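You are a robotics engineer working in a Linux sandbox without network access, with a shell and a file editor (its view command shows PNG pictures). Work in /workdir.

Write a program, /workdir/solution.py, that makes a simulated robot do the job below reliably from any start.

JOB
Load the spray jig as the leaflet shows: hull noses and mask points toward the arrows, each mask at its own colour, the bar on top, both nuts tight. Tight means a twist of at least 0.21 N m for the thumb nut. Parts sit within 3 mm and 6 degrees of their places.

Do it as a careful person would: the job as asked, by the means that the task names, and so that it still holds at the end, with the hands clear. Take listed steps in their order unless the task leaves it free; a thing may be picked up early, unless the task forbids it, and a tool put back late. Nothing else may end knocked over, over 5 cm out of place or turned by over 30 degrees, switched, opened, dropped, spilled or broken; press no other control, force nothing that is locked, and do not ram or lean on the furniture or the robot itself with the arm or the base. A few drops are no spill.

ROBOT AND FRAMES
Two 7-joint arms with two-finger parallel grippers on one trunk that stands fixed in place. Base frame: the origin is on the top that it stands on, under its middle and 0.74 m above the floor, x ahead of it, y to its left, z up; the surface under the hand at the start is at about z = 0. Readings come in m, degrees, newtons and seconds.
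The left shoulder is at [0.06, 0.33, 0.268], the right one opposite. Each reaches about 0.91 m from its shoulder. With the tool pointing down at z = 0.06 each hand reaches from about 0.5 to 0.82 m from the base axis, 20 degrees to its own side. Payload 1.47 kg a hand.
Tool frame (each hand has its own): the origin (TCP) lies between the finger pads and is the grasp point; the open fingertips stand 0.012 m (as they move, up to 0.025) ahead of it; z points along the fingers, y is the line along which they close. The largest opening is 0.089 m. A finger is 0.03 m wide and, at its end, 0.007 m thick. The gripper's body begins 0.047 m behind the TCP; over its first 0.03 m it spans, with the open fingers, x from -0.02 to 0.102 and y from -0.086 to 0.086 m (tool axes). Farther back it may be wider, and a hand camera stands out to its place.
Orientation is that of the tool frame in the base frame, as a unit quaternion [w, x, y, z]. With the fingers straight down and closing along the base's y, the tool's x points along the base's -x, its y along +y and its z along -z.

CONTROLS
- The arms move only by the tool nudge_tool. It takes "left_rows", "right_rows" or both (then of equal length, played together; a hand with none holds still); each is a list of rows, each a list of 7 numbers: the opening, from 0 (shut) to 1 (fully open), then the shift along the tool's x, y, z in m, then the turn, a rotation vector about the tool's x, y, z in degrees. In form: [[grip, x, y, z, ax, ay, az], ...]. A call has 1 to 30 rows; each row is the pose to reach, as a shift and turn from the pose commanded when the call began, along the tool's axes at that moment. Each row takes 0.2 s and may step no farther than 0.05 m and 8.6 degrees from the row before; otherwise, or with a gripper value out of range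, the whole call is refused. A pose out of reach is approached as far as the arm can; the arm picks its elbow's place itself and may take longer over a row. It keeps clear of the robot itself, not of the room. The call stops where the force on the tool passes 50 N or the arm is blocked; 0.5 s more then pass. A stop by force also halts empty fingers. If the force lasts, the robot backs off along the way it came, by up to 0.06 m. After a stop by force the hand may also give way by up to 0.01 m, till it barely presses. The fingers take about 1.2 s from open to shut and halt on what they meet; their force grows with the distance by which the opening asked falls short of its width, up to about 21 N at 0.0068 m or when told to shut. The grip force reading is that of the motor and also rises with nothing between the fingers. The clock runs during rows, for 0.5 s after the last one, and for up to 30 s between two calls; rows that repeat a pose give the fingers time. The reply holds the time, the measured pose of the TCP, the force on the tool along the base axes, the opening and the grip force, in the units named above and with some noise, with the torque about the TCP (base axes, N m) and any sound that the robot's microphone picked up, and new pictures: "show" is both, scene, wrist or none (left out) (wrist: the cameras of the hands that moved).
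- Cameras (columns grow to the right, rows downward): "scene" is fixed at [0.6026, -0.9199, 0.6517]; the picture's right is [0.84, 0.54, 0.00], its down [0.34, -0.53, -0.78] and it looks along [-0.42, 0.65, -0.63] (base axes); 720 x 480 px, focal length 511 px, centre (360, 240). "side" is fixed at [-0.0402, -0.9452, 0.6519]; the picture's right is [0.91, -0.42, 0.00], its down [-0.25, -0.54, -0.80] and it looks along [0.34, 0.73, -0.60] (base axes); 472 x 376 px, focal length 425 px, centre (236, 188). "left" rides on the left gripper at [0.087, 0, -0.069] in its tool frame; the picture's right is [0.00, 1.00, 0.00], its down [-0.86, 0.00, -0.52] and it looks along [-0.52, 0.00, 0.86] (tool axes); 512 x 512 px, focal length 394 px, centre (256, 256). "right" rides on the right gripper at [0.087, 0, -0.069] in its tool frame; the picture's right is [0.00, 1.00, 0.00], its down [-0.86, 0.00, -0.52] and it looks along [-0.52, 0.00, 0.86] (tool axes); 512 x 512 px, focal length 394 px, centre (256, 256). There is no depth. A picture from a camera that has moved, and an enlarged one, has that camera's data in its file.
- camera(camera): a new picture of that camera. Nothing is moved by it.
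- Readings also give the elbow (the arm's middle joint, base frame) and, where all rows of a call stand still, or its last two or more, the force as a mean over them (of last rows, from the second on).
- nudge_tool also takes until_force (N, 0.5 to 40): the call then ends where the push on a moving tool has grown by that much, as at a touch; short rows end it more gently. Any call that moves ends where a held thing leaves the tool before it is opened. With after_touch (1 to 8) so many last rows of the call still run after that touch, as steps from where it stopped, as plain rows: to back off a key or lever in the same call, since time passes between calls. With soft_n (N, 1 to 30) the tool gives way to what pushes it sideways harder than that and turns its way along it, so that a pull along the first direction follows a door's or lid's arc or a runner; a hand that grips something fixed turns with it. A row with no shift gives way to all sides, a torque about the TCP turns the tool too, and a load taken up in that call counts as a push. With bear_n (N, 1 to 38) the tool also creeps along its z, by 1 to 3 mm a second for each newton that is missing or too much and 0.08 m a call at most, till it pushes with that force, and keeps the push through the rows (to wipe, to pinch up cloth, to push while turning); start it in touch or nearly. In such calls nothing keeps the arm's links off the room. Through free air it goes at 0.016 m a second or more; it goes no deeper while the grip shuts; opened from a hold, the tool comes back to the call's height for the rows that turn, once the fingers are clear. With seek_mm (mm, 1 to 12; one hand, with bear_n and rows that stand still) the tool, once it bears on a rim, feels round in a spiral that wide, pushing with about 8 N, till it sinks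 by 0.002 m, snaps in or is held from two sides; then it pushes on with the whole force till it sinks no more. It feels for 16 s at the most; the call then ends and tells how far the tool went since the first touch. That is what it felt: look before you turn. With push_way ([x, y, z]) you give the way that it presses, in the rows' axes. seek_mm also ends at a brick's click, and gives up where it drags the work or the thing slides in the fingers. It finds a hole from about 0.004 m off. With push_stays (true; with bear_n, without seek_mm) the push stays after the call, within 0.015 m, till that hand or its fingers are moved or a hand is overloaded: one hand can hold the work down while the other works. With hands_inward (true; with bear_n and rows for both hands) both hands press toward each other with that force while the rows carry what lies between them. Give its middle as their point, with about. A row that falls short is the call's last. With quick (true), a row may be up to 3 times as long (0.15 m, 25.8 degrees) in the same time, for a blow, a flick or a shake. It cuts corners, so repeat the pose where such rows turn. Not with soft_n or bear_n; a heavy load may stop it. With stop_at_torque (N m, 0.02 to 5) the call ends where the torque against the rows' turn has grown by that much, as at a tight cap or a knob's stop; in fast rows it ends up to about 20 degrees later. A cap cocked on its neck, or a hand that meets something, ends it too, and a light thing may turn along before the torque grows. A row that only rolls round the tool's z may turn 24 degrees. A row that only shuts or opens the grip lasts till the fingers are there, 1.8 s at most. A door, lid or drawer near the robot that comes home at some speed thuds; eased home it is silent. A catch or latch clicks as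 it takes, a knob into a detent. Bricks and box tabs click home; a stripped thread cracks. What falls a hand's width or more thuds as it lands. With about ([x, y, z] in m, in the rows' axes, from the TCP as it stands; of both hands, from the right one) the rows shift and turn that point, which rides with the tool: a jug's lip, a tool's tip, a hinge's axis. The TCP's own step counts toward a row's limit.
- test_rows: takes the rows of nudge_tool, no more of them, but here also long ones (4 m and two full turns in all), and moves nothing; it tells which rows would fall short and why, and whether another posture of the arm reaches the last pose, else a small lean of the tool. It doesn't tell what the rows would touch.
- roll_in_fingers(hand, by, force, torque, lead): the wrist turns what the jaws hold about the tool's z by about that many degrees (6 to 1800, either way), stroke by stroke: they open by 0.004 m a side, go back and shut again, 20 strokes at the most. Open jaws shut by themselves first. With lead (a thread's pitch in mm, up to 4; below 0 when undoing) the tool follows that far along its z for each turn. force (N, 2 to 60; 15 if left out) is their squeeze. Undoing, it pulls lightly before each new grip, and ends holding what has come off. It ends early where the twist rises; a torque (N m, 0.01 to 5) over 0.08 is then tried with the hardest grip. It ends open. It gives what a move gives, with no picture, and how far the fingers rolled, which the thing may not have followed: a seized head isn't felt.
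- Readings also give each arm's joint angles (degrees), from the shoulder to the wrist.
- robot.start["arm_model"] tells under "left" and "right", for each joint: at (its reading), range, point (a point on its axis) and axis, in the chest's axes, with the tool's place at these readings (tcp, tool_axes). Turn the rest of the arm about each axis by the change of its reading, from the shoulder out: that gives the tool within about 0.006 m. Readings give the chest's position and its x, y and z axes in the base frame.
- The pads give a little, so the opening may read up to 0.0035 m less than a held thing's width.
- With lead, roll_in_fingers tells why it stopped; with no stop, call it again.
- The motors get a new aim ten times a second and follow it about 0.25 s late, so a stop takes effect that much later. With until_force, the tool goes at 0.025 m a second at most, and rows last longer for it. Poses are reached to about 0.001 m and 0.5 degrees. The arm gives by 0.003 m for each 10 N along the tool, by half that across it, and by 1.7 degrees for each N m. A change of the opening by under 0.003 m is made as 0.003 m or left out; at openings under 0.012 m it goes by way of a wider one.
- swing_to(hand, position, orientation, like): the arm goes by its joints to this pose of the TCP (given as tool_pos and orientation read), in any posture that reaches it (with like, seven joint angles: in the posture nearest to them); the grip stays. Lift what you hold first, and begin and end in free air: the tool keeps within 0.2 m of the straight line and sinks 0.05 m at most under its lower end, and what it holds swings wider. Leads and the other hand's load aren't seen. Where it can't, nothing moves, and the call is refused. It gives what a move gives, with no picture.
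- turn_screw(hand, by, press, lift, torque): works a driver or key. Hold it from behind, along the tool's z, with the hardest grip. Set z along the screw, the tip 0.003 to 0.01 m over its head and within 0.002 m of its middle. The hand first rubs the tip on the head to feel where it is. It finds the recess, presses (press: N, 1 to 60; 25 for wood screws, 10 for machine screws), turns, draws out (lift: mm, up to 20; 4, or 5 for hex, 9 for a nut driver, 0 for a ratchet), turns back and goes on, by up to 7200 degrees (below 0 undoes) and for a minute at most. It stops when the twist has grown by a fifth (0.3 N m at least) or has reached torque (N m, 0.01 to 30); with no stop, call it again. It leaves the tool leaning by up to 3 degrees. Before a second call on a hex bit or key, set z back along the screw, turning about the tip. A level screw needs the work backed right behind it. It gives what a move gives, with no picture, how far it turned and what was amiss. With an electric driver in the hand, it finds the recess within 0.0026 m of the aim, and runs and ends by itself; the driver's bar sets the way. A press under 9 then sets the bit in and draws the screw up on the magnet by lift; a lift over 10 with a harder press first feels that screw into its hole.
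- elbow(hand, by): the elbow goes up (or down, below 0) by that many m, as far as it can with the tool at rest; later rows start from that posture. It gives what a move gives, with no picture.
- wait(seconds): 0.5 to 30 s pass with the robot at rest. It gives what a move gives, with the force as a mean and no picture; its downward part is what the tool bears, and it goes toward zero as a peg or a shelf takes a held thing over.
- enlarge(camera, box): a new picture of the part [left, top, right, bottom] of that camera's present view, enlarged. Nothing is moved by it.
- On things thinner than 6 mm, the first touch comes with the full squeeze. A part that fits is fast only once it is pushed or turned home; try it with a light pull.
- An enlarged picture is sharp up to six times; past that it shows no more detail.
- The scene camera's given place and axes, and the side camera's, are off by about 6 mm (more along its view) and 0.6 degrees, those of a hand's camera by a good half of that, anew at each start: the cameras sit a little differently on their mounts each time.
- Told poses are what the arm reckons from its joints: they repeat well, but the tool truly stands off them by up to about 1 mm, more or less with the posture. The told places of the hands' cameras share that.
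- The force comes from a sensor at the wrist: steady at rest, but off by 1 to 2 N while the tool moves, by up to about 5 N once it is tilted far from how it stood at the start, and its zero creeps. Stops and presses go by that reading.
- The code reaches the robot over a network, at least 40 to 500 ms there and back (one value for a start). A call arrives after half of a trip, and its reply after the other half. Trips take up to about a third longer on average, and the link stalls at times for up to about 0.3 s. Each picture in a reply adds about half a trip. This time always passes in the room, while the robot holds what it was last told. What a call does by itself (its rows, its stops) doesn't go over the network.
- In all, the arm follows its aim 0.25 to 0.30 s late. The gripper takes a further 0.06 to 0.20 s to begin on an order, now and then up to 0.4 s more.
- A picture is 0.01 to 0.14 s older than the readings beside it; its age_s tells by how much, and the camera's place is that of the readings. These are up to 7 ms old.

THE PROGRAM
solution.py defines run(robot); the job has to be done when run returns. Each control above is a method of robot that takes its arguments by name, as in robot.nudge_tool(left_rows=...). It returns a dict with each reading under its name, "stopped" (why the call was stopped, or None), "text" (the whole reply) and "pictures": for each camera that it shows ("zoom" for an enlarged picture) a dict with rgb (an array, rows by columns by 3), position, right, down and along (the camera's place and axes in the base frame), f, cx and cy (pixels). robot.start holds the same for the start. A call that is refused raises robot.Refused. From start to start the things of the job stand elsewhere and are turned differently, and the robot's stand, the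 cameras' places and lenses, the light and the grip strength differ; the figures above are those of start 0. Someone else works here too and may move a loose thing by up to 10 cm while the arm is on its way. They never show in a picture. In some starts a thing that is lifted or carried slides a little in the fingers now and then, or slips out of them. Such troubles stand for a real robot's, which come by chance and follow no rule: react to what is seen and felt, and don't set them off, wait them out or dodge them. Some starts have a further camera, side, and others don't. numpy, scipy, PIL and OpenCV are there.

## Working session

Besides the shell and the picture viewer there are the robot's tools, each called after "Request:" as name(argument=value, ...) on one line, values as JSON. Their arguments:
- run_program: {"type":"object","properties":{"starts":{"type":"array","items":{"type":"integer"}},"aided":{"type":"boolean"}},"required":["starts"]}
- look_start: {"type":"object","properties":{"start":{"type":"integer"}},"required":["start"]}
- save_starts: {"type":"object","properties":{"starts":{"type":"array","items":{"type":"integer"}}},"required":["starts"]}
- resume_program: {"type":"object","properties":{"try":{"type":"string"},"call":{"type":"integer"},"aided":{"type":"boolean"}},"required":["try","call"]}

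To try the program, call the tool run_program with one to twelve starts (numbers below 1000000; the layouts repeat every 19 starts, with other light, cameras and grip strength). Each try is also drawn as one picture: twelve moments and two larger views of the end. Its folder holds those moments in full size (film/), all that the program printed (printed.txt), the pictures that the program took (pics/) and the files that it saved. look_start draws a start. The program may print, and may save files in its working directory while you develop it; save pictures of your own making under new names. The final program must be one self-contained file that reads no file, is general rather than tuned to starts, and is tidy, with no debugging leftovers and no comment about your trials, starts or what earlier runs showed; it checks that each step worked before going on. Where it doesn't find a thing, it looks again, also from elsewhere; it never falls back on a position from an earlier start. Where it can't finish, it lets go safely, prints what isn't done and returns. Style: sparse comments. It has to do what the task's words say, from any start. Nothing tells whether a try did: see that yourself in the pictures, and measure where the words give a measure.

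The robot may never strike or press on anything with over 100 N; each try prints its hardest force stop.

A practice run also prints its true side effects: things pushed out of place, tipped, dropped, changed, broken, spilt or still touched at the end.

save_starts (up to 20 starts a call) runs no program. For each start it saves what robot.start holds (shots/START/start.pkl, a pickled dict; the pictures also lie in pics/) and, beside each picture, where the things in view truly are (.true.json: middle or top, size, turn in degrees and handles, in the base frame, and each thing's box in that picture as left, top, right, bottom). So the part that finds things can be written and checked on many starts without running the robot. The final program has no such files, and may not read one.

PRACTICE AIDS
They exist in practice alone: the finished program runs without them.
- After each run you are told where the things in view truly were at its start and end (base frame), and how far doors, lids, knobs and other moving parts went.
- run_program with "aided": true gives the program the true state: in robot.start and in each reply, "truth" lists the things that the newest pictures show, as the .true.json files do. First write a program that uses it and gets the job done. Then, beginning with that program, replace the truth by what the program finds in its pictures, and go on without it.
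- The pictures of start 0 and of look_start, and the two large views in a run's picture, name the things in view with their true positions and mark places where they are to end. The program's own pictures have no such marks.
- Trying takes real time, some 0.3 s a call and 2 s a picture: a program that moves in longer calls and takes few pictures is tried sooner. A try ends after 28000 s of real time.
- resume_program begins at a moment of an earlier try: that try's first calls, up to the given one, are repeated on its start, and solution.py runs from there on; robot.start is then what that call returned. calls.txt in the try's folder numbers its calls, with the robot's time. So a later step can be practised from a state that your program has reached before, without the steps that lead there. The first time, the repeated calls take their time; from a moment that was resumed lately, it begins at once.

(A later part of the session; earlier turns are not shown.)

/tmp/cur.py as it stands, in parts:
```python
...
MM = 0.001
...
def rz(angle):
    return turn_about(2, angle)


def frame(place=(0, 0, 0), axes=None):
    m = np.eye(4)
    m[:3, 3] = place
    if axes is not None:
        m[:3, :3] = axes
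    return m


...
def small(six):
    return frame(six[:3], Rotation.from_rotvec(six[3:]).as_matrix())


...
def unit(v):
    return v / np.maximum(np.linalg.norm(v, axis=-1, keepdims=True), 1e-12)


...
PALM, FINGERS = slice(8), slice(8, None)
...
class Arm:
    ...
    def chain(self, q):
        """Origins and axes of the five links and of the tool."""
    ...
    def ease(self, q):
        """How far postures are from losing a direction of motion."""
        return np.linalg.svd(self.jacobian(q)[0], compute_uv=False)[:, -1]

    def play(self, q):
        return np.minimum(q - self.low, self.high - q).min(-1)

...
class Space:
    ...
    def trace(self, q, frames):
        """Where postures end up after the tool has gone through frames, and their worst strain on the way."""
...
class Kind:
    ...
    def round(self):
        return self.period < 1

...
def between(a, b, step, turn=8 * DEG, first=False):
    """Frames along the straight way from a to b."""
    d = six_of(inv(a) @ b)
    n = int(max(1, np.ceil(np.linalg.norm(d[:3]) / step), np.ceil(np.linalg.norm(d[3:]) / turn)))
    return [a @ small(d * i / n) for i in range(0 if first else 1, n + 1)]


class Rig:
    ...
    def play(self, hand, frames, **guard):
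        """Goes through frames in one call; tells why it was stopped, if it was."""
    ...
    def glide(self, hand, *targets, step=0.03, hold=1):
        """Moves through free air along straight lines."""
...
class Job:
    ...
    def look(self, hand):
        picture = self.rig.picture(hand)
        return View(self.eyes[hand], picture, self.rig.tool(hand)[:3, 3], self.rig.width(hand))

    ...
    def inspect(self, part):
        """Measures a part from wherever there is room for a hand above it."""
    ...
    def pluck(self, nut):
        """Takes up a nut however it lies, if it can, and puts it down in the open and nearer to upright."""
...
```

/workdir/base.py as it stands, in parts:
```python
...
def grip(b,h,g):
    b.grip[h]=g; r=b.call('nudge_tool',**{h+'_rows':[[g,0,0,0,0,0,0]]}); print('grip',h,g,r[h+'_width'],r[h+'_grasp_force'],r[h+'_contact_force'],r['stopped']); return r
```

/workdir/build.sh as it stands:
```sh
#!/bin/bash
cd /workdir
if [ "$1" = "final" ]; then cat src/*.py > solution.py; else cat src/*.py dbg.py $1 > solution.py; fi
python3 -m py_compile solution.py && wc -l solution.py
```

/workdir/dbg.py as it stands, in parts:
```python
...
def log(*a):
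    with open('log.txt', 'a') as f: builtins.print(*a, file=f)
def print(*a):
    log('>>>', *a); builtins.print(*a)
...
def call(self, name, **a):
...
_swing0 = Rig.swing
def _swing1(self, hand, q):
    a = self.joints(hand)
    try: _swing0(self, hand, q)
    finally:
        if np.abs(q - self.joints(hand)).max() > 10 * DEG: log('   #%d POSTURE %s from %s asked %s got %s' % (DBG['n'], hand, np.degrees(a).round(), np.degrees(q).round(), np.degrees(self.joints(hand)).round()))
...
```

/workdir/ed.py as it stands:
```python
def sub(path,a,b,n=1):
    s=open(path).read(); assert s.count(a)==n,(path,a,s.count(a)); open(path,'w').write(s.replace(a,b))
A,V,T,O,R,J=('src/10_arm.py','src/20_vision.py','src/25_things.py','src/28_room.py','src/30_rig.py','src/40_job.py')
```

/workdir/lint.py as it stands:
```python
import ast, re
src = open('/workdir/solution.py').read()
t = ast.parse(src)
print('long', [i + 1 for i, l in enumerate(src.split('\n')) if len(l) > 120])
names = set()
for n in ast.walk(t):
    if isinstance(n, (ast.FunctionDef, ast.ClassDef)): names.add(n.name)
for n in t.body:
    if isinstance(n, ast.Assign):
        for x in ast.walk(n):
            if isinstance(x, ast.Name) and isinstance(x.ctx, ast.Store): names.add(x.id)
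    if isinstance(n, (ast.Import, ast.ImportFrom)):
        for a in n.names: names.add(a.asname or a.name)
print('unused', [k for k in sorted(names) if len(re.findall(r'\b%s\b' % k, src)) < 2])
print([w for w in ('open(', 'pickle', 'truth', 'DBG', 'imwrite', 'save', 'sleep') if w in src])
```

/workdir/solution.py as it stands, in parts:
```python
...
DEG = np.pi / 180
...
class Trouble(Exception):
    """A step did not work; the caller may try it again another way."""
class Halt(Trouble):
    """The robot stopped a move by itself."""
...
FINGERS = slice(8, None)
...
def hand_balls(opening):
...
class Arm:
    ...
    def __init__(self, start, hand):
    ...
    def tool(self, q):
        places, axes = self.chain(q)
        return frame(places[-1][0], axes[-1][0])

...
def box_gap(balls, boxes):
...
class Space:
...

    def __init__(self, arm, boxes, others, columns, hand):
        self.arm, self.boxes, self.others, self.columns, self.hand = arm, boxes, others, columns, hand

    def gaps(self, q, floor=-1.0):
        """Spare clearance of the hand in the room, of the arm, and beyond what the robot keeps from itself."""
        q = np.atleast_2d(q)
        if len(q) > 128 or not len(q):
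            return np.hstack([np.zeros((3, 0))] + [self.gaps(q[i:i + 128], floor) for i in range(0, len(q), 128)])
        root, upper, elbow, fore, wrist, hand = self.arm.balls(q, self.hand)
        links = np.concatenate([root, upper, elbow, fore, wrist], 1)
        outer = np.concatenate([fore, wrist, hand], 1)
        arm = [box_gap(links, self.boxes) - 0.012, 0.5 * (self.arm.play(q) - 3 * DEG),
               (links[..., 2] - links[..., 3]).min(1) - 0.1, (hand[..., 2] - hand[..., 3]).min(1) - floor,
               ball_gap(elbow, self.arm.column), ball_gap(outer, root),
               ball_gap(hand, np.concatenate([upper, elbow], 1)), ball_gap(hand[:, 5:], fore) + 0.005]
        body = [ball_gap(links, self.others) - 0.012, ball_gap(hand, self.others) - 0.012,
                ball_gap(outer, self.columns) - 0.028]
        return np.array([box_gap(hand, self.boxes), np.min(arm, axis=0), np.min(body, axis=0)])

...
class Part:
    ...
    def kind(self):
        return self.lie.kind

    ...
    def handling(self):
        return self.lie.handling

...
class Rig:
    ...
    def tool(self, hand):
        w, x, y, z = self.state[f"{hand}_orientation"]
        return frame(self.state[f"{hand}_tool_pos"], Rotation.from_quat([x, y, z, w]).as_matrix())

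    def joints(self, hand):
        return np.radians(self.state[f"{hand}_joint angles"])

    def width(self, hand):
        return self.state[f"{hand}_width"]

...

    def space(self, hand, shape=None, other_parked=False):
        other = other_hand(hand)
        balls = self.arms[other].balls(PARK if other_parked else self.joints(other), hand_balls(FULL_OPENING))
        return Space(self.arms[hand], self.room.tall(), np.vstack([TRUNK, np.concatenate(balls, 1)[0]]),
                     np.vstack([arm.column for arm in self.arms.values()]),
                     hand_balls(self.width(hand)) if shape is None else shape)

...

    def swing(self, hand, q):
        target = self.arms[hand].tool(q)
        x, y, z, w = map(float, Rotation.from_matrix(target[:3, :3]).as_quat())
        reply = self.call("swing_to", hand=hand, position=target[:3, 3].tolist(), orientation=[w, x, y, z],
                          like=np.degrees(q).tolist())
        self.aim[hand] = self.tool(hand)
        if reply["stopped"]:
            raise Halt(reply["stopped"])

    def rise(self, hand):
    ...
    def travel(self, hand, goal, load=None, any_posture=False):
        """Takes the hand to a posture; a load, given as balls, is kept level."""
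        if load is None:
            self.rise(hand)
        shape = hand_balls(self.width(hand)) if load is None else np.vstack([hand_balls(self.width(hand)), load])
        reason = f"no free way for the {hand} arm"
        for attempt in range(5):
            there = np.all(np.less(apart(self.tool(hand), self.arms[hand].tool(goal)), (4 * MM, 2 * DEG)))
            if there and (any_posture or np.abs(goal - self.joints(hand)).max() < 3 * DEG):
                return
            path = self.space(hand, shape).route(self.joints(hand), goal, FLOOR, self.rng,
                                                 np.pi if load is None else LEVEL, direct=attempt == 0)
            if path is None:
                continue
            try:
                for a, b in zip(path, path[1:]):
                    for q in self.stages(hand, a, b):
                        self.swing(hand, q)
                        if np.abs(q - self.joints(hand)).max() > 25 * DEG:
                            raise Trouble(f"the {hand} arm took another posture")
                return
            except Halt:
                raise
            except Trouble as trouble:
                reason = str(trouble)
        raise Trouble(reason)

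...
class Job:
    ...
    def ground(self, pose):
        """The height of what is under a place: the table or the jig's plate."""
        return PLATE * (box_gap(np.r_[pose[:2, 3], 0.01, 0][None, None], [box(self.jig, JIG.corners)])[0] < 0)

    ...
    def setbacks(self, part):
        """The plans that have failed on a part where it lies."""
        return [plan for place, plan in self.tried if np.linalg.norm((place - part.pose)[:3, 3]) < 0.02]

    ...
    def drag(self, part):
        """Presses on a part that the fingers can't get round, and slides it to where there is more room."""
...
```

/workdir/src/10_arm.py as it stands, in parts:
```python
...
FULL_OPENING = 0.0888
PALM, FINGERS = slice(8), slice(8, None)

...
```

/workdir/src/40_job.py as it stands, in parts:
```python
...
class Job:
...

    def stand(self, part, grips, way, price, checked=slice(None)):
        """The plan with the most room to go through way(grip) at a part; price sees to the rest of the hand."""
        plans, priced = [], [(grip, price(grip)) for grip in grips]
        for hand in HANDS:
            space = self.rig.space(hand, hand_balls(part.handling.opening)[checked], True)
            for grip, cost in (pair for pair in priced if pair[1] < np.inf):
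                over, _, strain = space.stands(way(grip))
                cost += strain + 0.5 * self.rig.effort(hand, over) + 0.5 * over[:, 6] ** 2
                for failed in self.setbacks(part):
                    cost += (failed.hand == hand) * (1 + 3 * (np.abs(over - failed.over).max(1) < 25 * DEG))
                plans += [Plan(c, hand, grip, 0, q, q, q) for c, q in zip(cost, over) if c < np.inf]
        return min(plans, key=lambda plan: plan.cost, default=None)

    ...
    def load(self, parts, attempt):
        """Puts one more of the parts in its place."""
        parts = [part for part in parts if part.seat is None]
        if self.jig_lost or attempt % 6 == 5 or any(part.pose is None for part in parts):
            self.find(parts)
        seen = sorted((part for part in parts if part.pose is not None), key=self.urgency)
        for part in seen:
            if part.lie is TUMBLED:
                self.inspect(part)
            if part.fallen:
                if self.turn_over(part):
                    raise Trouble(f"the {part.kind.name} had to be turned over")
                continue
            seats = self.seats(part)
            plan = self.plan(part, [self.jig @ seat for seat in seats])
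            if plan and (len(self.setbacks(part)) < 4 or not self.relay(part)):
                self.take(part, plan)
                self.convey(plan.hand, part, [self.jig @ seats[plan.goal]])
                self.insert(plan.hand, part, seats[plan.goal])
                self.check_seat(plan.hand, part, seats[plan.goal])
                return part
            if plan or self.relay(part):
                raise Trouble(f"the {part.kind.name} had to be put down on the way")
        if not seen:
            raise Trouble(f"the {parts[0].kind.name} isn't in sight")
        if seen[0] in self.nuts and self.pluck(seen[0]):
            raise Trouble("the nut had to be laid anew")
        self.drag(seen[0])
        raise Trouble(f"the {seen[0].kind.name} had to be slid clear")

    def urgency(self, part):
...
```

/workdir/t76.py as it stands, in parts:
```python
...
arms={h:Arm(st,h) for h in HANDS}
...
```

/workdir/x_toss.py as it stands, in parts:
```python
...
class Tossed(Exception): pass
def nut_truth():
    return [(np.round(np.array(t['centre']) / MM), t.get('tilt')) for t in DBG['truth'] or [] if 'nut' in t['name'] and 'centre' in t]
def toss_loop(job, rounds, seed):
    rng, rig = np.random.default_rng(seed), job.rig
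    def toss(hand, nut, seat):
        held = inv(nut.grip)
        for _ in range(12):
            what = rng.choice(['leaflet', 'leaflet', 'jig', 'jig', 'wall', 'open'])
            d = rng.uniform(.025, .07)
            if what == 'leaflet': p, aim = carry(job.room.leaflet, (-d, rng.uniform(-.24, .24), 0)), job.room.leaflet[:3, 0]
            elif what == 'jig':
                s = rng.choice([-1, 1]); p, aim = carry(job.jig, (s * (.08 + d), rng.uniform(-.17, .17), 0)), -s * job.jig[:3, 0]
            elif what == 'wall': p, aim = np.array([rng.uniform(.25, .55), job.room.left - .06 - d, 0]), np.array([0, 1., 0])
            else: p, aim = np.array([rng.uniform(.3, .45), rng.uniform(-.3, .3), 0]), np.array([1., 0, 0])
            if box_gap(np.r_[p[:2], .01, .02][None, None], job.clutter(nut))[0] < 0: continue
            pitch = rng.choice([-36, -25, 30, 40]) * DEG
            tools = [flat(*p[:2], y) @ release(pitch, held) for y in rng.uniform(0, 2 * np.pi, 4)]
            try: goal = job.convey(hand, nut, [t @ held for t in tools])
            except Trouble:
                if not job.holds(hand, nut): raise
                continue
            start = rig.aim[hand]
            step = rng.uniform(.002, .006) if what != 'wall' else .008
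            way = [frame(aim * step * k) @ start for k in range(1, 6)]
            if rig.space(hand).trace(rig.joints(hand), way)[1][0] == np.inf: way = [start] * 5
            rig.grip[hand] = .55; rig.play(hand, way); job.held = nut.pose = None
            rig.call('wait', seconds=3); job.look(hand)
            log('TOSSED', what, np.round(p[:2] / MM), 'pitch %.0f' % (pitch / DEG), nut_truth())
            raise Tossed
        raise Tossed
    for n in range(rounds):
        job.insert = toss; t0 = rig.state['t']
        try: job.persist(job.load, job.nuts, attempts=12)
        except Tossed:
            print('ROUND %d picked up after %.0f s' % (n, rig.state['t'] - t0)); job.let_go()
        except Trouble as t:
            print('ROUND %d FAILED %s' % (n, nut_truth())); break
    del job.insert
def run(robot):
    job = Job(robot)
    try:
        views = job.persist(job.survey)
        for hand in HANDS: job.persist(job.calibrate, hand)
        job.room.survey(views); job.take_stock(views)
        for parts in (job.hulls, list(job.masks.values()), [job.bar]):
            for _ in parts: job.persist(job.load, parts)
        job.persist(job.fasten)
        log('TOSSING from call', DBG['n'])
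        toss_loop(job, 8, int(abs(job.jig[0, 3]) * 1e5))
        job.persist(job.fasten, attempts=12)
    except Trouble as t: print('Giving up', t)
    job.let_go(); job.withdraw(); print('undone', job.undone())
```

```bash
cd /workdir; cat > e13.py <<'E'
from ed import *
sub(A,'PALM, FINGERS = slice(8), slice(8, None)','WHOLE, PALM, FINGERS = slice(None), slice(8), slice(8, None)')
sub(A,'''    def __init__(self, arm, boxes, others, columns, hand):
        self.arm, self.boxes, self.others, self.columns, self.hand = arm, boxes, others, columns, hand
''','''    def __init__(self, arm, boxes, others, columns, hand, checked):
        self.arm, self.boxes, self.others, self.columns = arm, boxes, others, columns
        self.hand, self.checked = hand, checked
''')
sub(A,'np.array([box_gap(hand, self.boxes), np.min','np.array([box_gap(hand[:, self.checked], self.boxes), np.min')
sub(R,'def space(self, hand, shape=None, other_parked=False):','def space(self, hand, shape=None, other_parked=False, checked=WHOLE):')
sub(R,'hand_balls(self.width(hand)) if shape is None else shape)','hand_balls(self.width(hand)) if shape is None else shape, checked)')
sub(J,'price, checked=slice(None)):','price, checked=WHOLE):')
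sub(J,'self.rig.space(hand, hand_balls(part.handling.opening)[checked], True)','self.rig.space(hand, hand_balls(part.handling.opening), True, checked)')
sub(R,'''    def swing(self, hand, q):
        target = self.arms[hand].tool(q)
        x, y, z, w = map(float, Rotation.from_matrix(target[:3, :3]).as_quat())
        reply = self.call("swing_to", hand=hand, position=target[:3, 3].tolist(), orientation=[w, x, y, z],
                          like=np.degrees(q).tolist())
        self.aim[hand] = self.tool(hand)
        if reply["stopped"]:
            raise Halt(reply["stopped"])
''','''    def swing(self, hand, q, splits=2):
        """Goes by the joints to a posture; a swing that is refused is tried in halves."""
        target = self.arms[hand].tool(q)
        x, y, z, w = map(float, Rotation.from_matrix(target[:3, :3]).as_quat())
        try:
            reply = self.call("swing_to", hand=hand, position=target[:3, 3].tolist(), orientation=[w, x, y, z],
                              like=np.degrees(q).tolist())
        except Trouble:
            if not splits:
                raise
            self.swing(hand, (self.joints(hand) + q) / 2, splits - 1)
            return self.swing(hand, q, splits - 1)
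        self.aim[hand] = self.tool(hand)
        if reply["stopped"]:
            raise Halt(reply["stopped"])
        if np.abs(q - self.joints(hand)).max() > 25 * DEG:
            raise Trouble(f"the {hand} arm took another posture")
''')
sub(R,'''                        self.swing(hand, q)
                        if np.abs(q - self.joints(hand)).max() > 25 * DEG:
                            raise Trouble(f"the {hand} arm took another posture")
''','''                        self.swing(hand, q)
''')
sub(J,'''                self.inspect(part)
            if part.fallen:
''','''                self.inspect(part)
            if self.stuck(part) and attempt % 2:
                continue
            if part.fallen:
''')
sub(J,'''        if seen[0] in self.nuts and self.pluck(seen[0]):
            raise Trouble("the nut had to be laid anew")
        self.drag(seen[0])
        raise Trouble(f"the {seen[0].kind.name} had to be slid clear")
''','''        part = seen[0]
        if part in self.nuts and not (self.stuck(part) and attempt % 4 == 3) and self.pluck(part):
            raise Trouble("the nut had to be laid anew")
        self.drag(part)
        raise Trouble(f"the {part.kind.name} had to be slid clear")

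    def stuck(self, part):
        """Whether a part on the table has defied so many plans that other means should get their turn."""
        return len(self.setbacks(part)) > 5 and not self.ground(part.pose)
''')
sub('dbg.py','''def _swing1(self, hand, q):
    a = self.joints(hand)
    try: _swing0(self, hand, q)''','''def _swing1(self, hand, q, *more):
    a = self.joints(hand)
    try: _swing0(self, hand, q, *more)''')
E
python3 e13.py && grep -n "Space(" src/*.py && ./build.sh final && python3 lint.py; cp final_v3.py solution.py; grep -c REFUSED runs/05[0-9]*/log.txt | tail -12
```

```text
src/30_rig.py:53:        return Space(self.arms[hand], self.room.tall(), np.vstack([TRUNK, np.concatenate(balls, 1)[0]]),
2064 solution.py
long []
unused []
[]
runs/051_start125/log.txt:0
runs/051_start126/log.txt:0
runs/051_start127/log.txt:0
runs/051_start77/log.txt:0
runs/051_start99/log.txt:0
runs/053_start205/log.txt:1
runs/053_start208/log.txt:1
runs/054_start205/log.txt:0
runs/055_start205/log.txt:0
runs/056_start205/log.txt:0
runs/057_start101/log.txt:1
runs/058_start99/log.txt:2
```

```bash
cd /workdir; python3 - <<'E'
s=open('x_toss.py').read()
a=s.index("    def toss(hand, nut, seat):"); b=s.index("    for n in range(rounds):")
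new='''    def toss(hand, nut, seat):
        what = rng.choice(['stud', 'near', 'way', 'way'])
        here = rig.aim[hand]
        out = unit(np.r_[(here[:2, 3] - job.jig[:2, 3]), 0])
        for _ in range(20):
            d = {'stud': rng.uniform(0, .012), 'near': rng.uniform(.015, .05), 'way': rng.uniform(.06, .2)}[what]
            way = rz(rng.uniform(-1.7, 1.7) if what == 'way' else rng.uniform(-np.pi, np.pi)) @ out
            tilt = rng.normal(size=2) * 9 * DEG
            start = frame(way * d + (0, 0, rng.uniform(0.003, .05))) @ here @ small(np.r_[0, 0, 0, tilt, 0])
            step = rng.uniform(0, .012) if what == 'way' else 0
            run_on = [frame(-way * step * k) @ start for k in range(1, 4)]
            if start[0, 3] > .2 and rig.space(hand).trace(rig.joints(hand), between(here, start, .03) + run_on)[1][0] < 12: break
        else: start, run_on = here, [here] * 3
        rig.glide(hand, start)
        rig.grip[hand] = .55; rig.play(hand, run_on); job.held = nut.pose = None
        rig.call('wait', seconds=3); job.look(hand)
        log('TOSSED', what, np.round(start[:3, 3] / MM), nut_truth())
        raise Tossed
'''
s=s[:a]+new+s[b:]
s=s.replace("toss_loop(job, 8,","toss_loop(job, 9,").replace("attempts=12","attempts=14")
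s=s.replace("def run(robot):\n    job = Job(robot)","def run(robot):\n    job = Job(robot)\n    global print\n    loud = print; print = lambda *a: log('>>>', *a) if not str(a[0]).startswith(('undone', 'Giving')) and 'FAILED' not in str(a[0]) else loud(*a)")
open('x_drop.py','w').write(s)
E
./build.sh x_drop.py
```

```text
2207 solution.py
```

Request:
run_program(starts=[209,210,211,212,213,214,215,216], aided=true)

```text
start 209: the program ran to its end; ended at 3330 s after 1429 calls; force stops 0; side effects: none; picture: runs/077_start209/film.png
truly, at the start (base frame, m): spray jig middle [0.312, -0.12, 0.041], turned -90.0 degrees; plain sand casting middle [0.11, 0.092, 0.011], turned 95.0 degrees; green spray mask middle [0.187, -0.541, 0.015], turned -60.0 degrees; plain sand casting middle [0.364, 0.204, 0.011], turned -166.0 degrees; brown spray mask middle [0.252, -0.363, 0.015], turned -63.0 degrees; plain sand casting middle [0.17, 0.232, 0.011], turned -178.0 degrees; white spray mask middle [0.41, -0.533, 0.015], turned 1.0 degrees; clamp bar middle [0.448, -0.052, 0.006], turned -83.0 degrees; thumb nut middle [0.542, 0.167, 0.008], turned -79.0 degrees; thumb nut middle [0.389, -0.419, 0.008], turned 30.0 degrees; spray jig leaflet middle [0.607, -0.121, 0.133], turned -86.0 degrees
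truly, at the end (base frame, m): spray jig middle [0.312, -0.12, 0.041], turned -90.0 degrees; plain sand casting middle [0.321, -0.029, 0.025], turned -90.0 degrees; green spray mask middle [0.318, -0.029, 0.042], turned -90.0 degrees; plain sand casting middle [0.322, -0.21, 0.025], turned -90.0 degrees; brown spray mask middle [0.318, -0.119, 0.042], turned -90.0 degrees; plain sand casting middle [0.322, -0.12, 0.025], turned -90.0 degrees; white spray mask middle [0.317, -0.21, 0.042], turned -90.0 degrees; clamp bar middle [0.318, -0.12, 0.063], turned -90.0 degrees; thumb nut middle [0.042, -0.766, 0.015], turned -89.0 degrees; thumb nut middle [0.317, 0.028, 0.076], turned 108.0 degrees
ROUND 1 FAILED [(array([  42., -766.,   15.]), 90), (array([317.,  28.,  76.]), 0)]
Giving up fasten failed 14 times
undone ['nut not in place']

start 210: the program ran to its end; ended at 3547 s after 1570 calls; force stops 0; side effects: jig nut1 was dropped, not set down; picture: runs/077_start210/film.png
truly, at the start (base frame, m): spray jig middle [0.312, 0.08, 0.041], turned -90.0 degrees; plain sand casting middle [0.514, 0.414, 0.011], turned 90.0 degrees; green spray mask middle [0.242, -0.318, 0.015], turned -30.0 degrees; plain sand casting middle [0.241, 0.362, 0.011], turned -49.0 degrees; brown spray mask middle [0.257, -0.179, 0.015], turned 2.0 degrees; plain sand casting middle [0.423, 0.557, 0.011], turned 86.0 degrees; white spray mask middle [0.352, -0.253, 0.015], turned 12.0 degrees; clamp bar middle [0.446, 0.08, 0.006], turned -92.0 degrees; thumb nut middle [0.379, 0.348, 0.008], turned -71.0 degrees; thumb nut middle [0.373, -0.143, 0.008], turned 57.0 degrees; spray jig leaflet middle [0.615, 0.08, 0.133], turned -90.0 degrees; green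 paint jar middle [0.656, -0.24, 0.036], turned -102.0 degrees; brown paint jar middle [0.668, -0.315, 0.036], turned -88.0 degrees; white paint jar middle [0.656, -0.39, 0.036], turned -74.0 degrees
truly, at the end (base frame, m): spray jig middle [0.312, 0.08, 0.041], turned -90.0 degrees; plain sand casting middle [0.321, -0.01, 0.025], turned -90.0 degrees; green spray mask middle [0.317, 0.17, 0.042], turned -90.0 degrees; plain sand casting middle [0.321, 0.08, 0.025], turned -90.0 degrees; brown spray mask middle [0.317, 0.08, 0.042], turned -90.0 degrees; plain sand casting middle [0.322, 0.17, 0.025], turned -90.0 degrees; white spray mask middle [0.317, -0.011, 0.042], turned -90.0 degrees; clamp bar middle [0.317, 0.079, 0.063], turned -90.0 degrees; thumb nut middle [0.317, 0.228, 0.076], turned -92.0 degrees; thumb nut middle [0.439, -0.645, 0.015], turned 116.0 degrees
ROUND 3 FAILED [(array([317., 228.,  76.]), 0), (array([ 439., -645.,   15.]), 90)]
Giving up fasten failed 14 times
undone ['nut not in place']

start 211: the program ran to its end; ended at 3524 s after 1675 calls; force stops 0; side effects: none; picture: runs/077_start211/film.png
truly, at the start (base frame, m): spray jig middle [0.215, 0.16, 0.041], turned -86.0 degrees; plain sand casting middle [0.38, 0.245, 0.011], turned -175.0 degrees; green spray mask middle [0.204, -0.342, 0.015], turned 115.0 degrees; plain sand casting middle [0.377, 0.547, 0.011], turned 98.0 degrees; brown spray mask middle [0.289, -0.081, 0.015], turned -90.0 degrees; plain sand casting middle [0.249, 0.577, 0.011], turned -123.0 degrees; white spray mask middle [0.338, -0.202, 0.015], turned 86.0 degrees; clamp bar middle [0.441, 0.18, 0.006], turned -90.0 degrees; thumb nut middle [0.436, 0.392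, 0.008], turned -85.0 degrees; thumb nut middle [0.504, -0.125, 0.008], turned 126.0 degrees; green paint jar middle [0.656, -0.14, 0.036], turned -102.0 degrees; brown paint jar middle [0.668, -0.215, 0.036], turned -88.0 degrees; spray jig leaflet middle [0.588, 0.191, 0.133], turned -93.0 degrees; white paint jar middle [0.656, -0.29, 0.036], turned -74.0 degrees
truly, at the end (base frame, m): spray jig middle [0.215, 0.16, 0.041], turned -86.0 degrees; plain sand casting middle [0.218, 0.251, 0.025], turned -86.0 degrees; green spray mask middle [0.214, 0.252, 0.042], turned -86.0 degrees; plain sand casting middle [0.231, 0.072, 0.025], turned -86.0 degrees; brown spray mask middle [0.221, 0.161, 0.042], turned -86.0 degrees; plain sand casting middle [0.224, 0.161, 0.025], turned -86.0 degrees; white spray mask middle [0.227, 0.071, 0.042], turned -86.0 degrees; clamp bar middle [0.221, 0.162, 0.063], turned -86.0 degrees; thumb nut middle [0.231, 0.013, 0.076], turned 173.0 degrees; thumb nut middle [0.151, 0.273, 0.029], turned 136.0 degrees
ROUND 3 FAILED [(array([231.,  13.,  76.]), 0), (array([151., 273.,  29.]), 90)]
Giving up fasten failed 14 times
undone ['nut not in place']

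start 212: the program ran to its end; ended at 4090 s after 1692 calls; force stops 1, the hardest at 54 N; side effects: jig nut1 was dropped, not set down; picture: runs/077_start212/film.png
truly, at the start (base frame, m): spray jig middle [0.262, 0.13, 0.041], turned -90.0 degrees; plain sand casting middle [0.261, 0.406, 0.011], turned -144.0 degrees; green spray mask middle [0.406, -0.322, 0.015], turned 51.0 degrees; plain sand casting middle [0.112, 0.479, 0.011], turned 28.0 degrees; brown spray mask middle [0.196, -0.11, 0.015], turned -82.0 degrees; plain sand casting middle [0.396, 0.508, 0.011], turned -14.0 degrees; white spray mask middle [0.308, -0.2, 0.015], turned 91.0 degrees; clamp bar middle [0.391, 0.13, 0.006], turned -90.0 degrees; thumb nut middle [0.385, 0.417, 0.008], turned 173.0 degrees; thumb nut middle [0.413, -0.083, 0.008], turned -18.0 degrees; spray jig leaflet middle [0.524, 0.189, 0.133], turned -88.0 degrees; green paint jar middle [0.606, -0.19, 0.036], turned -102.0 degrees; brown paint jar middle [0.618, -0.265, 0.036], turned -88.0 degrees; white paint jar middle [0.606, -0.34, 0.036], turned -74.0 degrees
truly, at the end (base frame, m): spray jig middle [0.262, 0.13, 0.041], turned -90.0 degrees; plain sand casting middle [0.271, 0.13, 0.025], turned -90.0 degrees; green spray mask middle [0.267, 0.22, 0.042], turned -91.0 degrees; plain sand casting middle [0.271, 0.22, 0.025], turned -91.0 degrees; brown spray mask middle [0.267, 0.13, 0.042], turned -90.0 degrees; plain sand casting middle [0.271, 0.04, 0.025], turned -90.0 degrees; white spray mask middle [0.267, 0.04, 0.042], turned -90.0 degrees; clamp bar middle [0.267, 0.131, 0.063], turned -90.0 degrees; thumb nut middle [0.267, -0.018, 0.076], turned 68.0 degrees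; thumb nut middle [0.21, 0.161, 0.029], turned 115.0 degrees
ROUND 8 FAILED [(array([267., -18.,  76.]), 0), (array([210., 161.,  29.]), 90)]
Giving up fasten failed 14 times
undone ['nut not in place']

start 213: the program ran to its end; ended at 3661 s after 1725 calls; force stops 0; side effects: jig nut0 on the floor; picture: runs/077_start213/film.png
truly, at the start (base frame, m): spray jig middle [0.312, 0.18, 0.041], turned -90.0 degrees; plain sand casting middle [0.302, 0.429, 0.011], turned -79.0 degrees; green spray mask middle [0.176, -0.251, 0.015], turned 41.0 degrees; plain sand casting middle [0.306, 0.515, 0.011], turned -103.0 degrees; brown spray mask middle [0.192, -0.056, 0.015], turned -82.0 degrees; plain sand casting middle [0.261, 0.667, 0.011], turned 10.0 degrees; white spray mask middle [0.331, -0.154, 0.015], turned 92.0 degrees; clamp bar middle [0.44, 0.129, 0.006], turned -92.0 degrees; thumb nut middle [0.447, 0.397, 0.008], turned -105.0 degrees; thumb nut middle [0.29, -0.051, 0.008], turned -164.0 degrees; spray jig leaflet middle [0.594, 0.166, 0.133], turned -88.0 degrees; green paint jar middle [0.656, -0.14, 0.036], turned -102.0 degrees; brown paint jar middle [0.668, -0.215, 0.036], turned -88.0 degrees
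truly, at the end (base frame, m): spray jig middle [0.312, 0.18, 0.041], turned -90.0 degrees; plain sand casting middle [0.321, 0.18, 0.025], turned -90.0 degrees; green spray mask middle [0.314, 0.27, 0.042], turned -89.0 degrees; plain sand casting middle [0.319, 0.27, 0.025], turned -89.0 degrees; brown spray mask middle [0.317, 0.179, 0.042], turned -90.0 degrees; plain sand casting middle [0.321, 0.09, 0.025], turned -90.0 degrees; white spray mask middle [0.317, 0.091, 0.042], turned -90.0 degrees; clamp bar middle [0.317, 0.179, 0.063], turned -90.0 degrees; thumb nut middle [-0.474, -0.237, -0.725], turned 80.0 degrees; thumb nut middle [0.317, 0.032, 0.076], turned -179.0 degrees
ROUND 6 FAILED [(array([-474., -237., -725.]), 90), (array([317.,  32.,  76.]), 0)]
Giving up fasten failed 14 times
undone ['nut not in place']

start 214: the program ran to its end; ended at 3723 s after 1636 calls; force stops 0; side effects: jig nut0 was dropped, not set down; picture: runs/077_start214/film.png
truly, at the start (base frame, m): spray jig middle [0.312, -0.12, 0.041], turned -90.0 degrees; plain sand casting middle [0.116, 0.043, 0.011], turned -76.0 degrees; green spray mask middle [0.145, -0.546, 0.015], turned -64.0 degrees; plain sand casting middle [0.278, 0.237, 0.011], turned -61.0 degrees; brown spray mask middle [0.294, -0.357, 0.015], turned -86.0 degrees; plain sand casting middle [0.422, 0.313, 0.011], turned 167.0 degrees; white spray mask middle [0.296, -0.482, 0.015], turned 128.0 degrees; clamp bar middle [0.452, -0.16, 0.006], turned -91.0 degrees; thumb nut middle [0.489, 0.135, 0.008], turned -150.0 degrees; thumb nut middle [0.45, -0.395, 0.008], turned -24.0 degrees; spray jig leaflet middle [0.6, -0.144, 0.133], turned -95.0 degrees; white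 paint jar middle [0.656, -0.59, 0.036], turned -74.0 degrees; brown paint jar middle [0.668, -0.515, 0.036], turned -88.0 degrees; green paint jar middle [0.656, -0.44, 0.036], turned -102.0 degrees
truly, at the end (base frame, m): spray jig middle [0.312, -0.12, 0.041], turned -90.0 degrees; plain sand casting middle [0.321, -0.03, 0.025], turned -90.0 degrees; green spray mask middle [0.318, -0.03, 0.042], turned -90.0 degrees; plain sand casting middle [0.321, -0.12, 0.025], turned -90.0 degrees; brown spray mask middle [0.317, -0.121, 0.042], turned -90.0 degrees; plain sand casting middle [0.322, -0.21, 0.025], turned -90.0 degrees; white spray mask middle [0.318, -0.21, 0.042], turned -90.0 degrees; clamp bar middle [0.317, -0.12, 0.063], turned -90.0 degrees; thumb nut middle [0.324, -0.787, 0.008], turned 61.0 degrees; thumb nut middle [0.316, 0.028, 0.076], turned 52.0 degrees
ROUND 4 FAILED [(array([ 324., -787.,    8.]), 0), (array([316.,  28.,  76.]), 0)]
Giving up fasten failed 14 times
undone ['nut not in place']

start 215: the program ran to its end; ended at 2382 s after 1154 calls; force stops 0; side effects: jig nut1 was dropped, not set down; picture: runs/077_start215/film.png
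truly, at the start (base frame, m): spray jig middle [0.312, 0.18, 0.041], turned -90.0 degrees; plain sand casting middle [0.174, 0.469, 0.011], turned 87.0 degrees; green spray mask middle [0.38, -0.284, 0.015], turned 174.0 degrees; plain sand casting middle [0.402, 0.545, 0.011], turned -142.0 degrees; brown spray mask middle [0.177, -0.068, 0.015], turned -140.0 degrees; plain sand casting middle [0.574, 0.436, 0.011], turned 124.0 degrees; white spray mask middle [0.326, -0.151, 0.015], turned 116.0 degrees; clamp bar middle [0.446, 0.149, 0.006], turned -95.0 degrees; thumb nut middle [0.392, 0.437, 0.008], turned 179.0 degrees; thumb nut middle [0.362, -0.056, 0.008], turned -22.0 degrees; green paint jar middle [0.656, -0.14, 0.036], turned -102.0 degrees; spray jig leaflet middle [0.616, 0.142, 0.133], turned -89.0 degrees; brown paint jar middle [0.668, -0.215, 0.036], turned -88.0 degrees; white paint jar middle [0.656, -0.29, 0.036], turned -74.0 degrees
truly, at the end (base frame, m): spray jig middle [0.311, 0.18, 0.041], turned -90.0 degrees; plain sand casting middle [0.32, 0.181, 0.025], turned -90.0 degrees; green spray mask middle [0.317, 0.27, 0.042], turned -88.0 degrees; plain sand casting middle [0.321, 0.09, 0.025], turned -90.0 degrees; brown spray mask middle [0.316, 0.18, 0.042], turned -90.0 degrees; plain sand casting middle [0.321, 0.27, 0.025], turned -89.0 degrees; white spray mask middle [0.317, 0.09, 0.042], turned -90.0 degrees; clamp bar middle [0.316, 0.179, 0.063], turned -90.0 degrees; thumb nut middle [0.316, 0.032, 0.076], turned 66.0 degrees; thumb nut middle [0.316, 0.328, 0.076], turned 114.0 degrees
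ROUND 5 FAILED [(array([316.,  32.,  76.]), 0), (array([176., 311.,   8.]), 180)]
undone []

start 216: the program ran to its end; ended at 3905 s after 1574 calls; force stops 0; side effects: none; picture: runs/077_start216/film.png
truly, at the start (base frame, m): spray jig middle [0.312, 0.18, 0.041], turned -90.0 degrees; plain sand casting middle [0.294, 0.403, 0.011], turned -100.0 degrees; green spray mask middle [0.168, -0.206, 0.015], turned -59.0 degrees; plain sand casting middle [0.234, 0.516, 0.011], turned -153.0 degrees; brown spray mask middle [0.354, -0.053, 0.015], turned -98.0 degrees; plain sand casting middle [0.28, 0.644, 0.011], turned 71.0 degrees; white spray mask middle [0.178, -0.07, 0.015], turned 122.0 degrees; clamp bar middle [0.425, 0.173, 0.006], turned -90.0 degrees; thumb nut middle [0.402, 0.438, 0.008], turned 27.0 degrees; thumb nut middle [0.502, -0.104, 0.008], turned -64.0 degrees; spray jig leaflet middle [0.581, 0.198, 0.133], turned -95.0 degrees; green paint jar middle [0.656, -0.14, 0.036], turned -102.0 degrees
truly, at the end (base frame, m): spray jig middle [0.312, 0.18, 0.041], turned -90.0 degrees; plain sand casting middle [0.322, 0.181, 0.025], turned -90.0 degrees; green spray mask middle [0.317, 0.27, 0.042], turned -91.0 degrees; plain sand casting middle [0.321, 0.27, 0.025], turned -90.0 degrees; brown spray mask middle [0.317, 0.181, 0.042], turned -90.0 degrees; plain sand casting middle [0.321, 0.09, 0.025], turned -90.0 degrees; white spray mask middle [0.317, 0.09, 0.042], turned -90.0 degrees; clamp bar middle [0.317, 0.18, 0.063], turned -90.0 degrees; thumb nut middle [0.317, 0.032, 0.076], turned -78.0 degrees; thumb nut middle [0.265, 0.297, 0.029], turned 51.0 degrees
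ROUND 3 FAILED [(array([317.,  32.,  76.]), 0), (array([265., 297.,  29.]), 90)]
Giving up fasten failed 14 times
undone ['nut not in place']
```

```bash
cd /workdir; cp final_v3.py solution.py; for d in runs/077_*; do echo == $d; grep "TOSSED\|ROUND" $d/log.txt | sed 's/array//g; s/picked up after//; s/>>> //' | cut -c1-130 | awk '/TOSSED/{printf "%s", $0; next}{print " | " $0}'; done
```

```text
== runs/077_start209
TOSSED stud [ 307. -271.  181.] [(([  42., -766.,   15.]), 90), (([317.,  28.,  76.]), 0)] | ROUND 0  75 s
 | ROUND 1 FAILED [(([  42., -766.,   15.]), 90), (([317.,  28.,  76.]), 0)]
== runs/077_start210
TOSSED way [ 427. -157.  194.] [(([317., 228.,  76.]), 0), (([502.,  54.,   8.]), 180)] | ROUND 0  35 s
TOSSED way [ 494. -112.  187.] [(([317., 228.,  76.]), 0), (([ 493., -112.,  167.]), 7)] | ROUND 1  150 s
TOSSED near [291. -39. 195.] [(([317., 228.,  76.]), 0), (([ 425., -617.,   15.]), 90)] | ROUND 2  146 s
 | ROUND 3 FAILED [(([317., 228.,  76.]), 0), (([ 439., -645.,   15.]), 90)]
== runs/077_start211
TOSSED way [228. 389. 155.] [(([231.,  13.,  76.]), 0), (([234., 345.,   8.]), 0)] | ROUND 0  37 s
TOSSED near [224. 321. 155.] [(([231.,  13.,  76.]), 0), (([169., 368.,   8.]), 0)] | ROUND 1  98 s
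TOSSED stud [204. 306. 182.] [(([231.,  13.,  76.]), 0), (([151., 273.,  29.]), 90)] | ROUND 2  259 s
 | ROUND 3 FAILED [(([231.,  13.,  76.]), 0), (([151., 273.,  29.]), 90)]
== runs/077_start212
TOSSED way [389. 265. 187.] [(([267., -18.,  76.]), 0), (([332., 507.,   8.]), 180)] | ROUND 0  43 s
TOSSED way [387. 289. 167.] [(([267., -18.,  76.]), 0), (([384., 113.,   8.]), 0)] | ROUND 1  198 s
TOSSED way [386. 299. 152.] [(([267., -18.,  76.]), 0), (([387., 269.,   8.]), 0)] | ROUND 2  61 s
TOSSED way [383. 301. 156.] [(([267., -18.,  76.]), 0), (([557., 706.,   8.]), 0)] | ROUND 3  53 s
TOSSED stud [267. 277. 155.] [(([267., -18.,  76.]), 0), (([557., 731.,  15.]), 90)] | ROUND 4  102 s
TOSSED way [316. 316. 182.] [(([267., -18.,  76.]), 0), (([334., 708.,  15.]), 90)] | ROUND 5  144 s
TOSSED way [236. 435. 166.] [(([267., -18.,  76.]), 0), (([146., 536.,   8.]), 0)] | ROUND 6  162 s
TOSSED stud [269. 275. 165.] [(([267., -18.,  76.]), 0), (([210., 161.,  29.]), 90)] | ROUND 7  54 s
 | ROUND 8 FAILED [(([267., -18.,  76.]), 0), (([210., 161.,  29.]), 90)]
== runs/077_start213
TOSSED stud [309. 331. 153.] [(([165., 785.,  15.]), 90), (([317.,  32.,  76.]), 0)] | ROUND 0  27 s
TOSSED way [320. 502. 171.] [(([182., 375.,   8.]), 0), (([317.,  32.,  76.]), 0)] | ROUND 1  136 s
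TOSSED stud [317. 328. 161.] [(([350., 783.,  15.]), 90), (([317.,  32.,  76.]), 0)] | ROUND 2  61 s
TOSSED near [331. 334. 177.] [(([375., 309.,  22.]), 180), (([317.,  32.,  76.]), 0)] | ROUND 3  146 s
TOSSED stud [310. 332. 150.] [(([314., 334., 131.]), 11), (([317.,  32.,  76.]), 0)] | ROUND 4  224 s
TOSSED near [287. 308. 163.] [(([-415.,  102., -725.]), 90), (([317.,  32.,  76.]), 0)] | ROUND 5  114 s
 | ROUND 6 FAILED [(([-474., -237., -725.]), 90), (([317.,  32.,  76.]), 0)]
== runs/077_start214
TOSSED stud [ 313. -271.  176.] [(([195., 268.,  15.]), 90), (([316.,  28.,  76.]), 0)] | ROUND 0  32 s
TOSSED way [ 443. -260.  157.] [(([ 513., -578.,   15.]), 90), (([316.,  28.,  76.]), 0)] | ROUND 1  140 s
TOSSED way [ 204. -258.  189.] [(([ 197., -269.,    8.]), 0), (([316.,  28.,  76.]), 0)] | ROUND 2  152 s
TOSSED stud [ 317. -276.  157.] [(([ 324., -787.,    8.]), 0), (([316.,  28.,  76.]), 0)] | ROUND 3  46 s
 | ROUND 4 FAILED [(([ 324., -787.,    8.]), 0), (([316.,  28.,  76.]), 0)]
== runs/077_start215
TOSSED near [333. 300. 193.] [(([316.,  32.,  76.]), 0), (([410., 316.,  15.]), 90)] | ROUND 0  28 s
TOSSED way [217. 478. 178.] [(([316.,  32.,  76.]), 0), (([290., 317.,  22.]), 0)] | ROUND 1  139 s
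TOSSED way [256. 377. 152.] [(([316.,  32.,  76.]), 0), (([221., 648.,  15.]), 90)] | ROUND 2  398 s
TOSSED stud [311. 328. 180.] [(([316.,  32.,  76.]), 0), (([236., 388.,   8.]), 0)] | ROUND 3  112 s
TOSSED way [217. 334. 185.] [(([316.,  32.,  76.]), 0), (([133., 389.,   8.]), 180)] | ROUND 4  48 s
 | ROUND 5 FAILED [(([316.,  32.,  76.]), 0), (([176., 311.,   8.]), 180)]
== runs/077_start216
TOSSED near [276. 356. 187.] [(([317.,  32.,  76.]), 0), (([300., 388.,   8.]), 180)] | ROUND 0  34 s
TOSSED near [305. 307. 160.] [(([317.,  32.,  76.]), 0), (([306., 312.,  76.]), 0)] | ROUND 1  139 s
TOSSED near [287. 294. 152.] [(([317.,  32.,  76.]), 0), (([265., 297.,  29.]), 90)] | ROUND 2  259 s
 | ROUND 3 FAILED [(([317.,  32.,  76.]), 0), (([265., 297.,  29.]), 90)]
```

```bash
cd /workdir; cmp solution.py final_v3.py && echo "solution == final_v3"; grep -n -B16 -A8 -m2 "50 N\|force on the tool passed\|passed 50\|stopped in row.*force" runs/077_start212/log.txt | cut -d- -f2- | cut -c1-260; grep -n "stopped" runs/077_start212/log.txt | grep -v "touch\|sank\|twist" | cut -c1-260
```

```text
solution == final_v3
#331 t=781 load  {'attempt': 0}
#331 t=781 find  
#341 t=798 plan nut 
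   #341 plan -> left 6.0 grip [ 0.   0.  27.1] yaw 0 goal 2 (1.1s)
#341 t=798 take nut 
      v072 see_loose upturned nut 0.92/8 moved [-2.6  1.5  0. ] [ 0. -0. -0.] err [-0.4 -0.   0. ] [  -0.   -0. -169.]
>>> load: the upturned nut lies otherwise than planned for
#345 t=806 load  {'attempt': 1}
#345 t=806 turn_over upturned nut 
#345 t=806 plan upturned nut 
   #345 plan -> left 2.1 grip [ 0.   0.  35.7] yaw 0 goal 0 (0.2s)
#345 t=806 take upturned nut 
      v073 see_loose upturned nut 0.89/8 moved [0.2 0.2 0. ] [-0. -0.  0.] err [-0.6 -0.3  0. ] [  -0.    0. -169.]
   #352 feel -> 0.3 mm (0.0s)
   #361 REFUSED swing_to was refused: it found no way there; nothing moved
   #362 REFUSED swing_to was refused: it found no way there; nothing moved
179:   #365 t=843 swing_to: stopped (right hand): the force on the tool passed its limit at 54 N (the readings are from after the stop); the commanded pose is now the measured one
   #365 POSTURE right from [-10. -21.  10.  90. -28.  58. -26.] asked [-22. -17.  21. 105. -55.  15. -52.] got [-69. -10.  76.  89. -56.  38. -28.]
   #365 POSTURE right from [  0. -25.  -0.  75.  -0. 100.   0.] asked [-22. -17.  21. 105. -55.  15. -52.] got [-69. -10.  76.  89. -56.  38. -28.]
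182:>>> load: stopped (right hand): the force on the tool passed its limit at 54 N (the readings are from after the stop); the commanded pose is now the measured one
#365 t=843 put_down left upturned nut 
#367 t=847 convey left upturned nut 
   #371 t=859 nudge_tool: stopped in row 28 (left hand): touch
   #371 feel -> 6.1 mm (0.0s)
#373 t=862 load  {'attempt': 2}
#373 t=862 turn_over upturned nut 
#373 t=862 plan upturned nut 
   #373 plan -> left 2.3 grip [ 0.   0.  35.7] yaw 60 goal 0 (0.3s)
179:   #365 t=843 swing_to: stopped (right hand): the force on the tool passed its limit at 54 N (the readings are from after the stop); the commanded pose is now the measured one
182:>>> load: stopped (right hand): the force on the tool passed its limit at 54 N (the readings are from after the stop); the commanded pose is now the measured one
```

```bash
cd /workdir; for s in 211 212 216; do echo == $s; tac runs/077_start$s/log.txt | sed '/TOSSED/q' | tac | grep ">>>" | cut -c1-120 | uniq -c | head -14; done; for s in 209 210 214; do echo == $s; tac runs/077_start$s/log.txt | sed '/TOSSED/q' | tac | grep ">>>" | cut -c1-120 | uniq -c | head -8; done
```

```text
== 211
      1 >>> ROUND 2 picked up after 259 s
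     14 >>> load: the nut isn't in sight
      1 >>> ROUND 3 FAILED [(array([231.,  13.,  76.]), 0), (array([151., 273.,  29.]), 90)]
     14 >>> fasten: the nut isn't in sight
      1 >>> Giving up fasten failed 14 times
      1 >>> undone ['nut not in place']
== 212
      1 >>> ROUND 7 picked up after 54 s
     14 >>> load: the nut isn't in sight
      1 >>> ROUND 8 FAILED [(array([267., -18.,  76.]), 0), (array([210., 161.,  29.]), 90)]
     14 >>> fasten: the nut isn't in sight
      1 >>> Giving up fasten failed 14 times
      1 >>> undone ['nut not in place']
== 216
      1 >>> ROUND 2 picked up after 259 s
     14 >>> load: the nut isn't in sight
      1 >>> ROUND 3 FAILED [(array([317.,  32.,  76.]), 0), (array([265., 297.,  29.]), 90)]
     14 >>> fasten: the nut isn't in sight
      1 >>> Giving up fasten failed 14 times
      1 >>> undone ['nut not in place']
== 209
      1 >>> ROUND 0 picked up after 75 s
     14 >>> load: the nut isn't in sight
      1 >>> ROUND 1 FAILED [(array([  42., -766.,   15.]), 90), (array([317.,  28.,  76.]), 0)]
     14 >>> fasten: the nut isn't in sight
      1 >>> Giving up fasten failed 14 times
      1 >>> undone ['nut not in place']
== 210
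      1 >>> ROUND 2 picked up after 146 s
     14 >>> load: the nut isn't in sight
      1 >>> ROUND 3 FAILED [(array([317., 228.,  76.]), 0), (array([ 439., -645.,   15.]), 90)]
     14 >>> fasten: the nut isn't in sight
      1 >>> Giving up fasten failed 14 times
      1 >>> undone ['nut not in place']
== 214
      1 >>> ROUND 3 picked up after 46 s
     14 >>> load: the nut isn't in sight
      1 >>> ROUND 4 FAILED [(array([ 324., -787.,    8.]), 0), (array([316.,  28.,  76.]), 0)]
     14 >>> fasten: the nut isn't in sight
      1 >>> Giving up fasten failed 14 times
      1 >>> undone ['nut not in place']
```

```bash
cd /workdir; export OMP_NUM_THREADS=1 OPENBLAS_NUM_THREADS=1; sed -n '355,368p' runs/077_start212/calls.txt; cat > t78.py <<'E'
exec(open('t76.py').read().split('for s in (200')[0])
A=arms['right']
for q in ([0,-25,0,75,0,100,0],[-10,-21,10,90,-28,58,-26],[-22,-17,21,105,-55,15,-52],[-69,-10,76,89,-56,38,-28]):
    T=A.tool(np.radians(q)); pl=A.chain(np.radians(q))[0]
    print(q,'tcp',T[:3,3]/MM,'z',T[:3,2]*100,'x',T[:3,0]*100,'elbow',pl[2][0]/MM,'wrist',pl[3][0]/MM,'ease %.3f'%A.ease(np.radians(q)[None])[0])
E
python3 t78.py; ls runs/077_start212 | grep -v pkl | head; grep -c REFUSED runs/077_*/log.txt; grep -h "another posture" runs/07[57]_*/log.txt | sort | uniq -c
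```

```text
355 824.1 s nudge_tool
356 825.2 s nudge_tool
357 829.2 s swing_to
358 831.8 s swing_to
359 834.5 s swing_to
360 836.3 s nudge_tool
361 839.1 s swing_to
362 840.5 s swing_to
363 843.2 s swing_to
364 845.6 s nudge_tool
365 846.9 s nudge_tool
366 850.1 s swing_to
367 851.6 s swing_to
368 852.9 s nudge_tool
[0, -25, 0, 75, 0, 100, 0] tcp [ 386. -330.  659.] z [ 50.   0. -87.] x [87.  0. 50.] elbow [ -16. -330.  556.] wrist [ 196. -330.  835.] ease 0.085
[-10, -21, 10, 90, -28, 58, -26] tcp [ 533. -389.  688.] z [ 76. -44. -49.] x [64. 63. 43.] elbow [   6. -311.  560.] wrist [ 299. -302.  753.] ease 0.098
[-22, -17, 21, 105, -55, 15, -52] tcp [ 631. -300.  654.] z [ 96. -26. -11.] x [ 19.  90. -40.] elbow [  31. -298.  563.] wrist [ 372. -300.  645.] ease 0.059
[-69, -10, 76, 89, -56, 38, -28] tcp [ 679. -272.  632.] z [ 87. -45. -21.] x [ 44.  89. -11.] elbow [  94. -276.  559.] wrist [ 427. -220.  655.] ease 0.034
calls.txt
film
film.png
log.txt
pics
printed.txt
solution.py
runs/077_start209/log.txt:0
runs/077_start210/log.txt:2
runs/077_start211/log.txt:89
runs/077_start212/log.txt:2
runs/077_start213/log.txt:2
runs/077_start214/log.txt:0
runs/077_start215/log.txt:53
runs/077_start216/log.txt:0
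```

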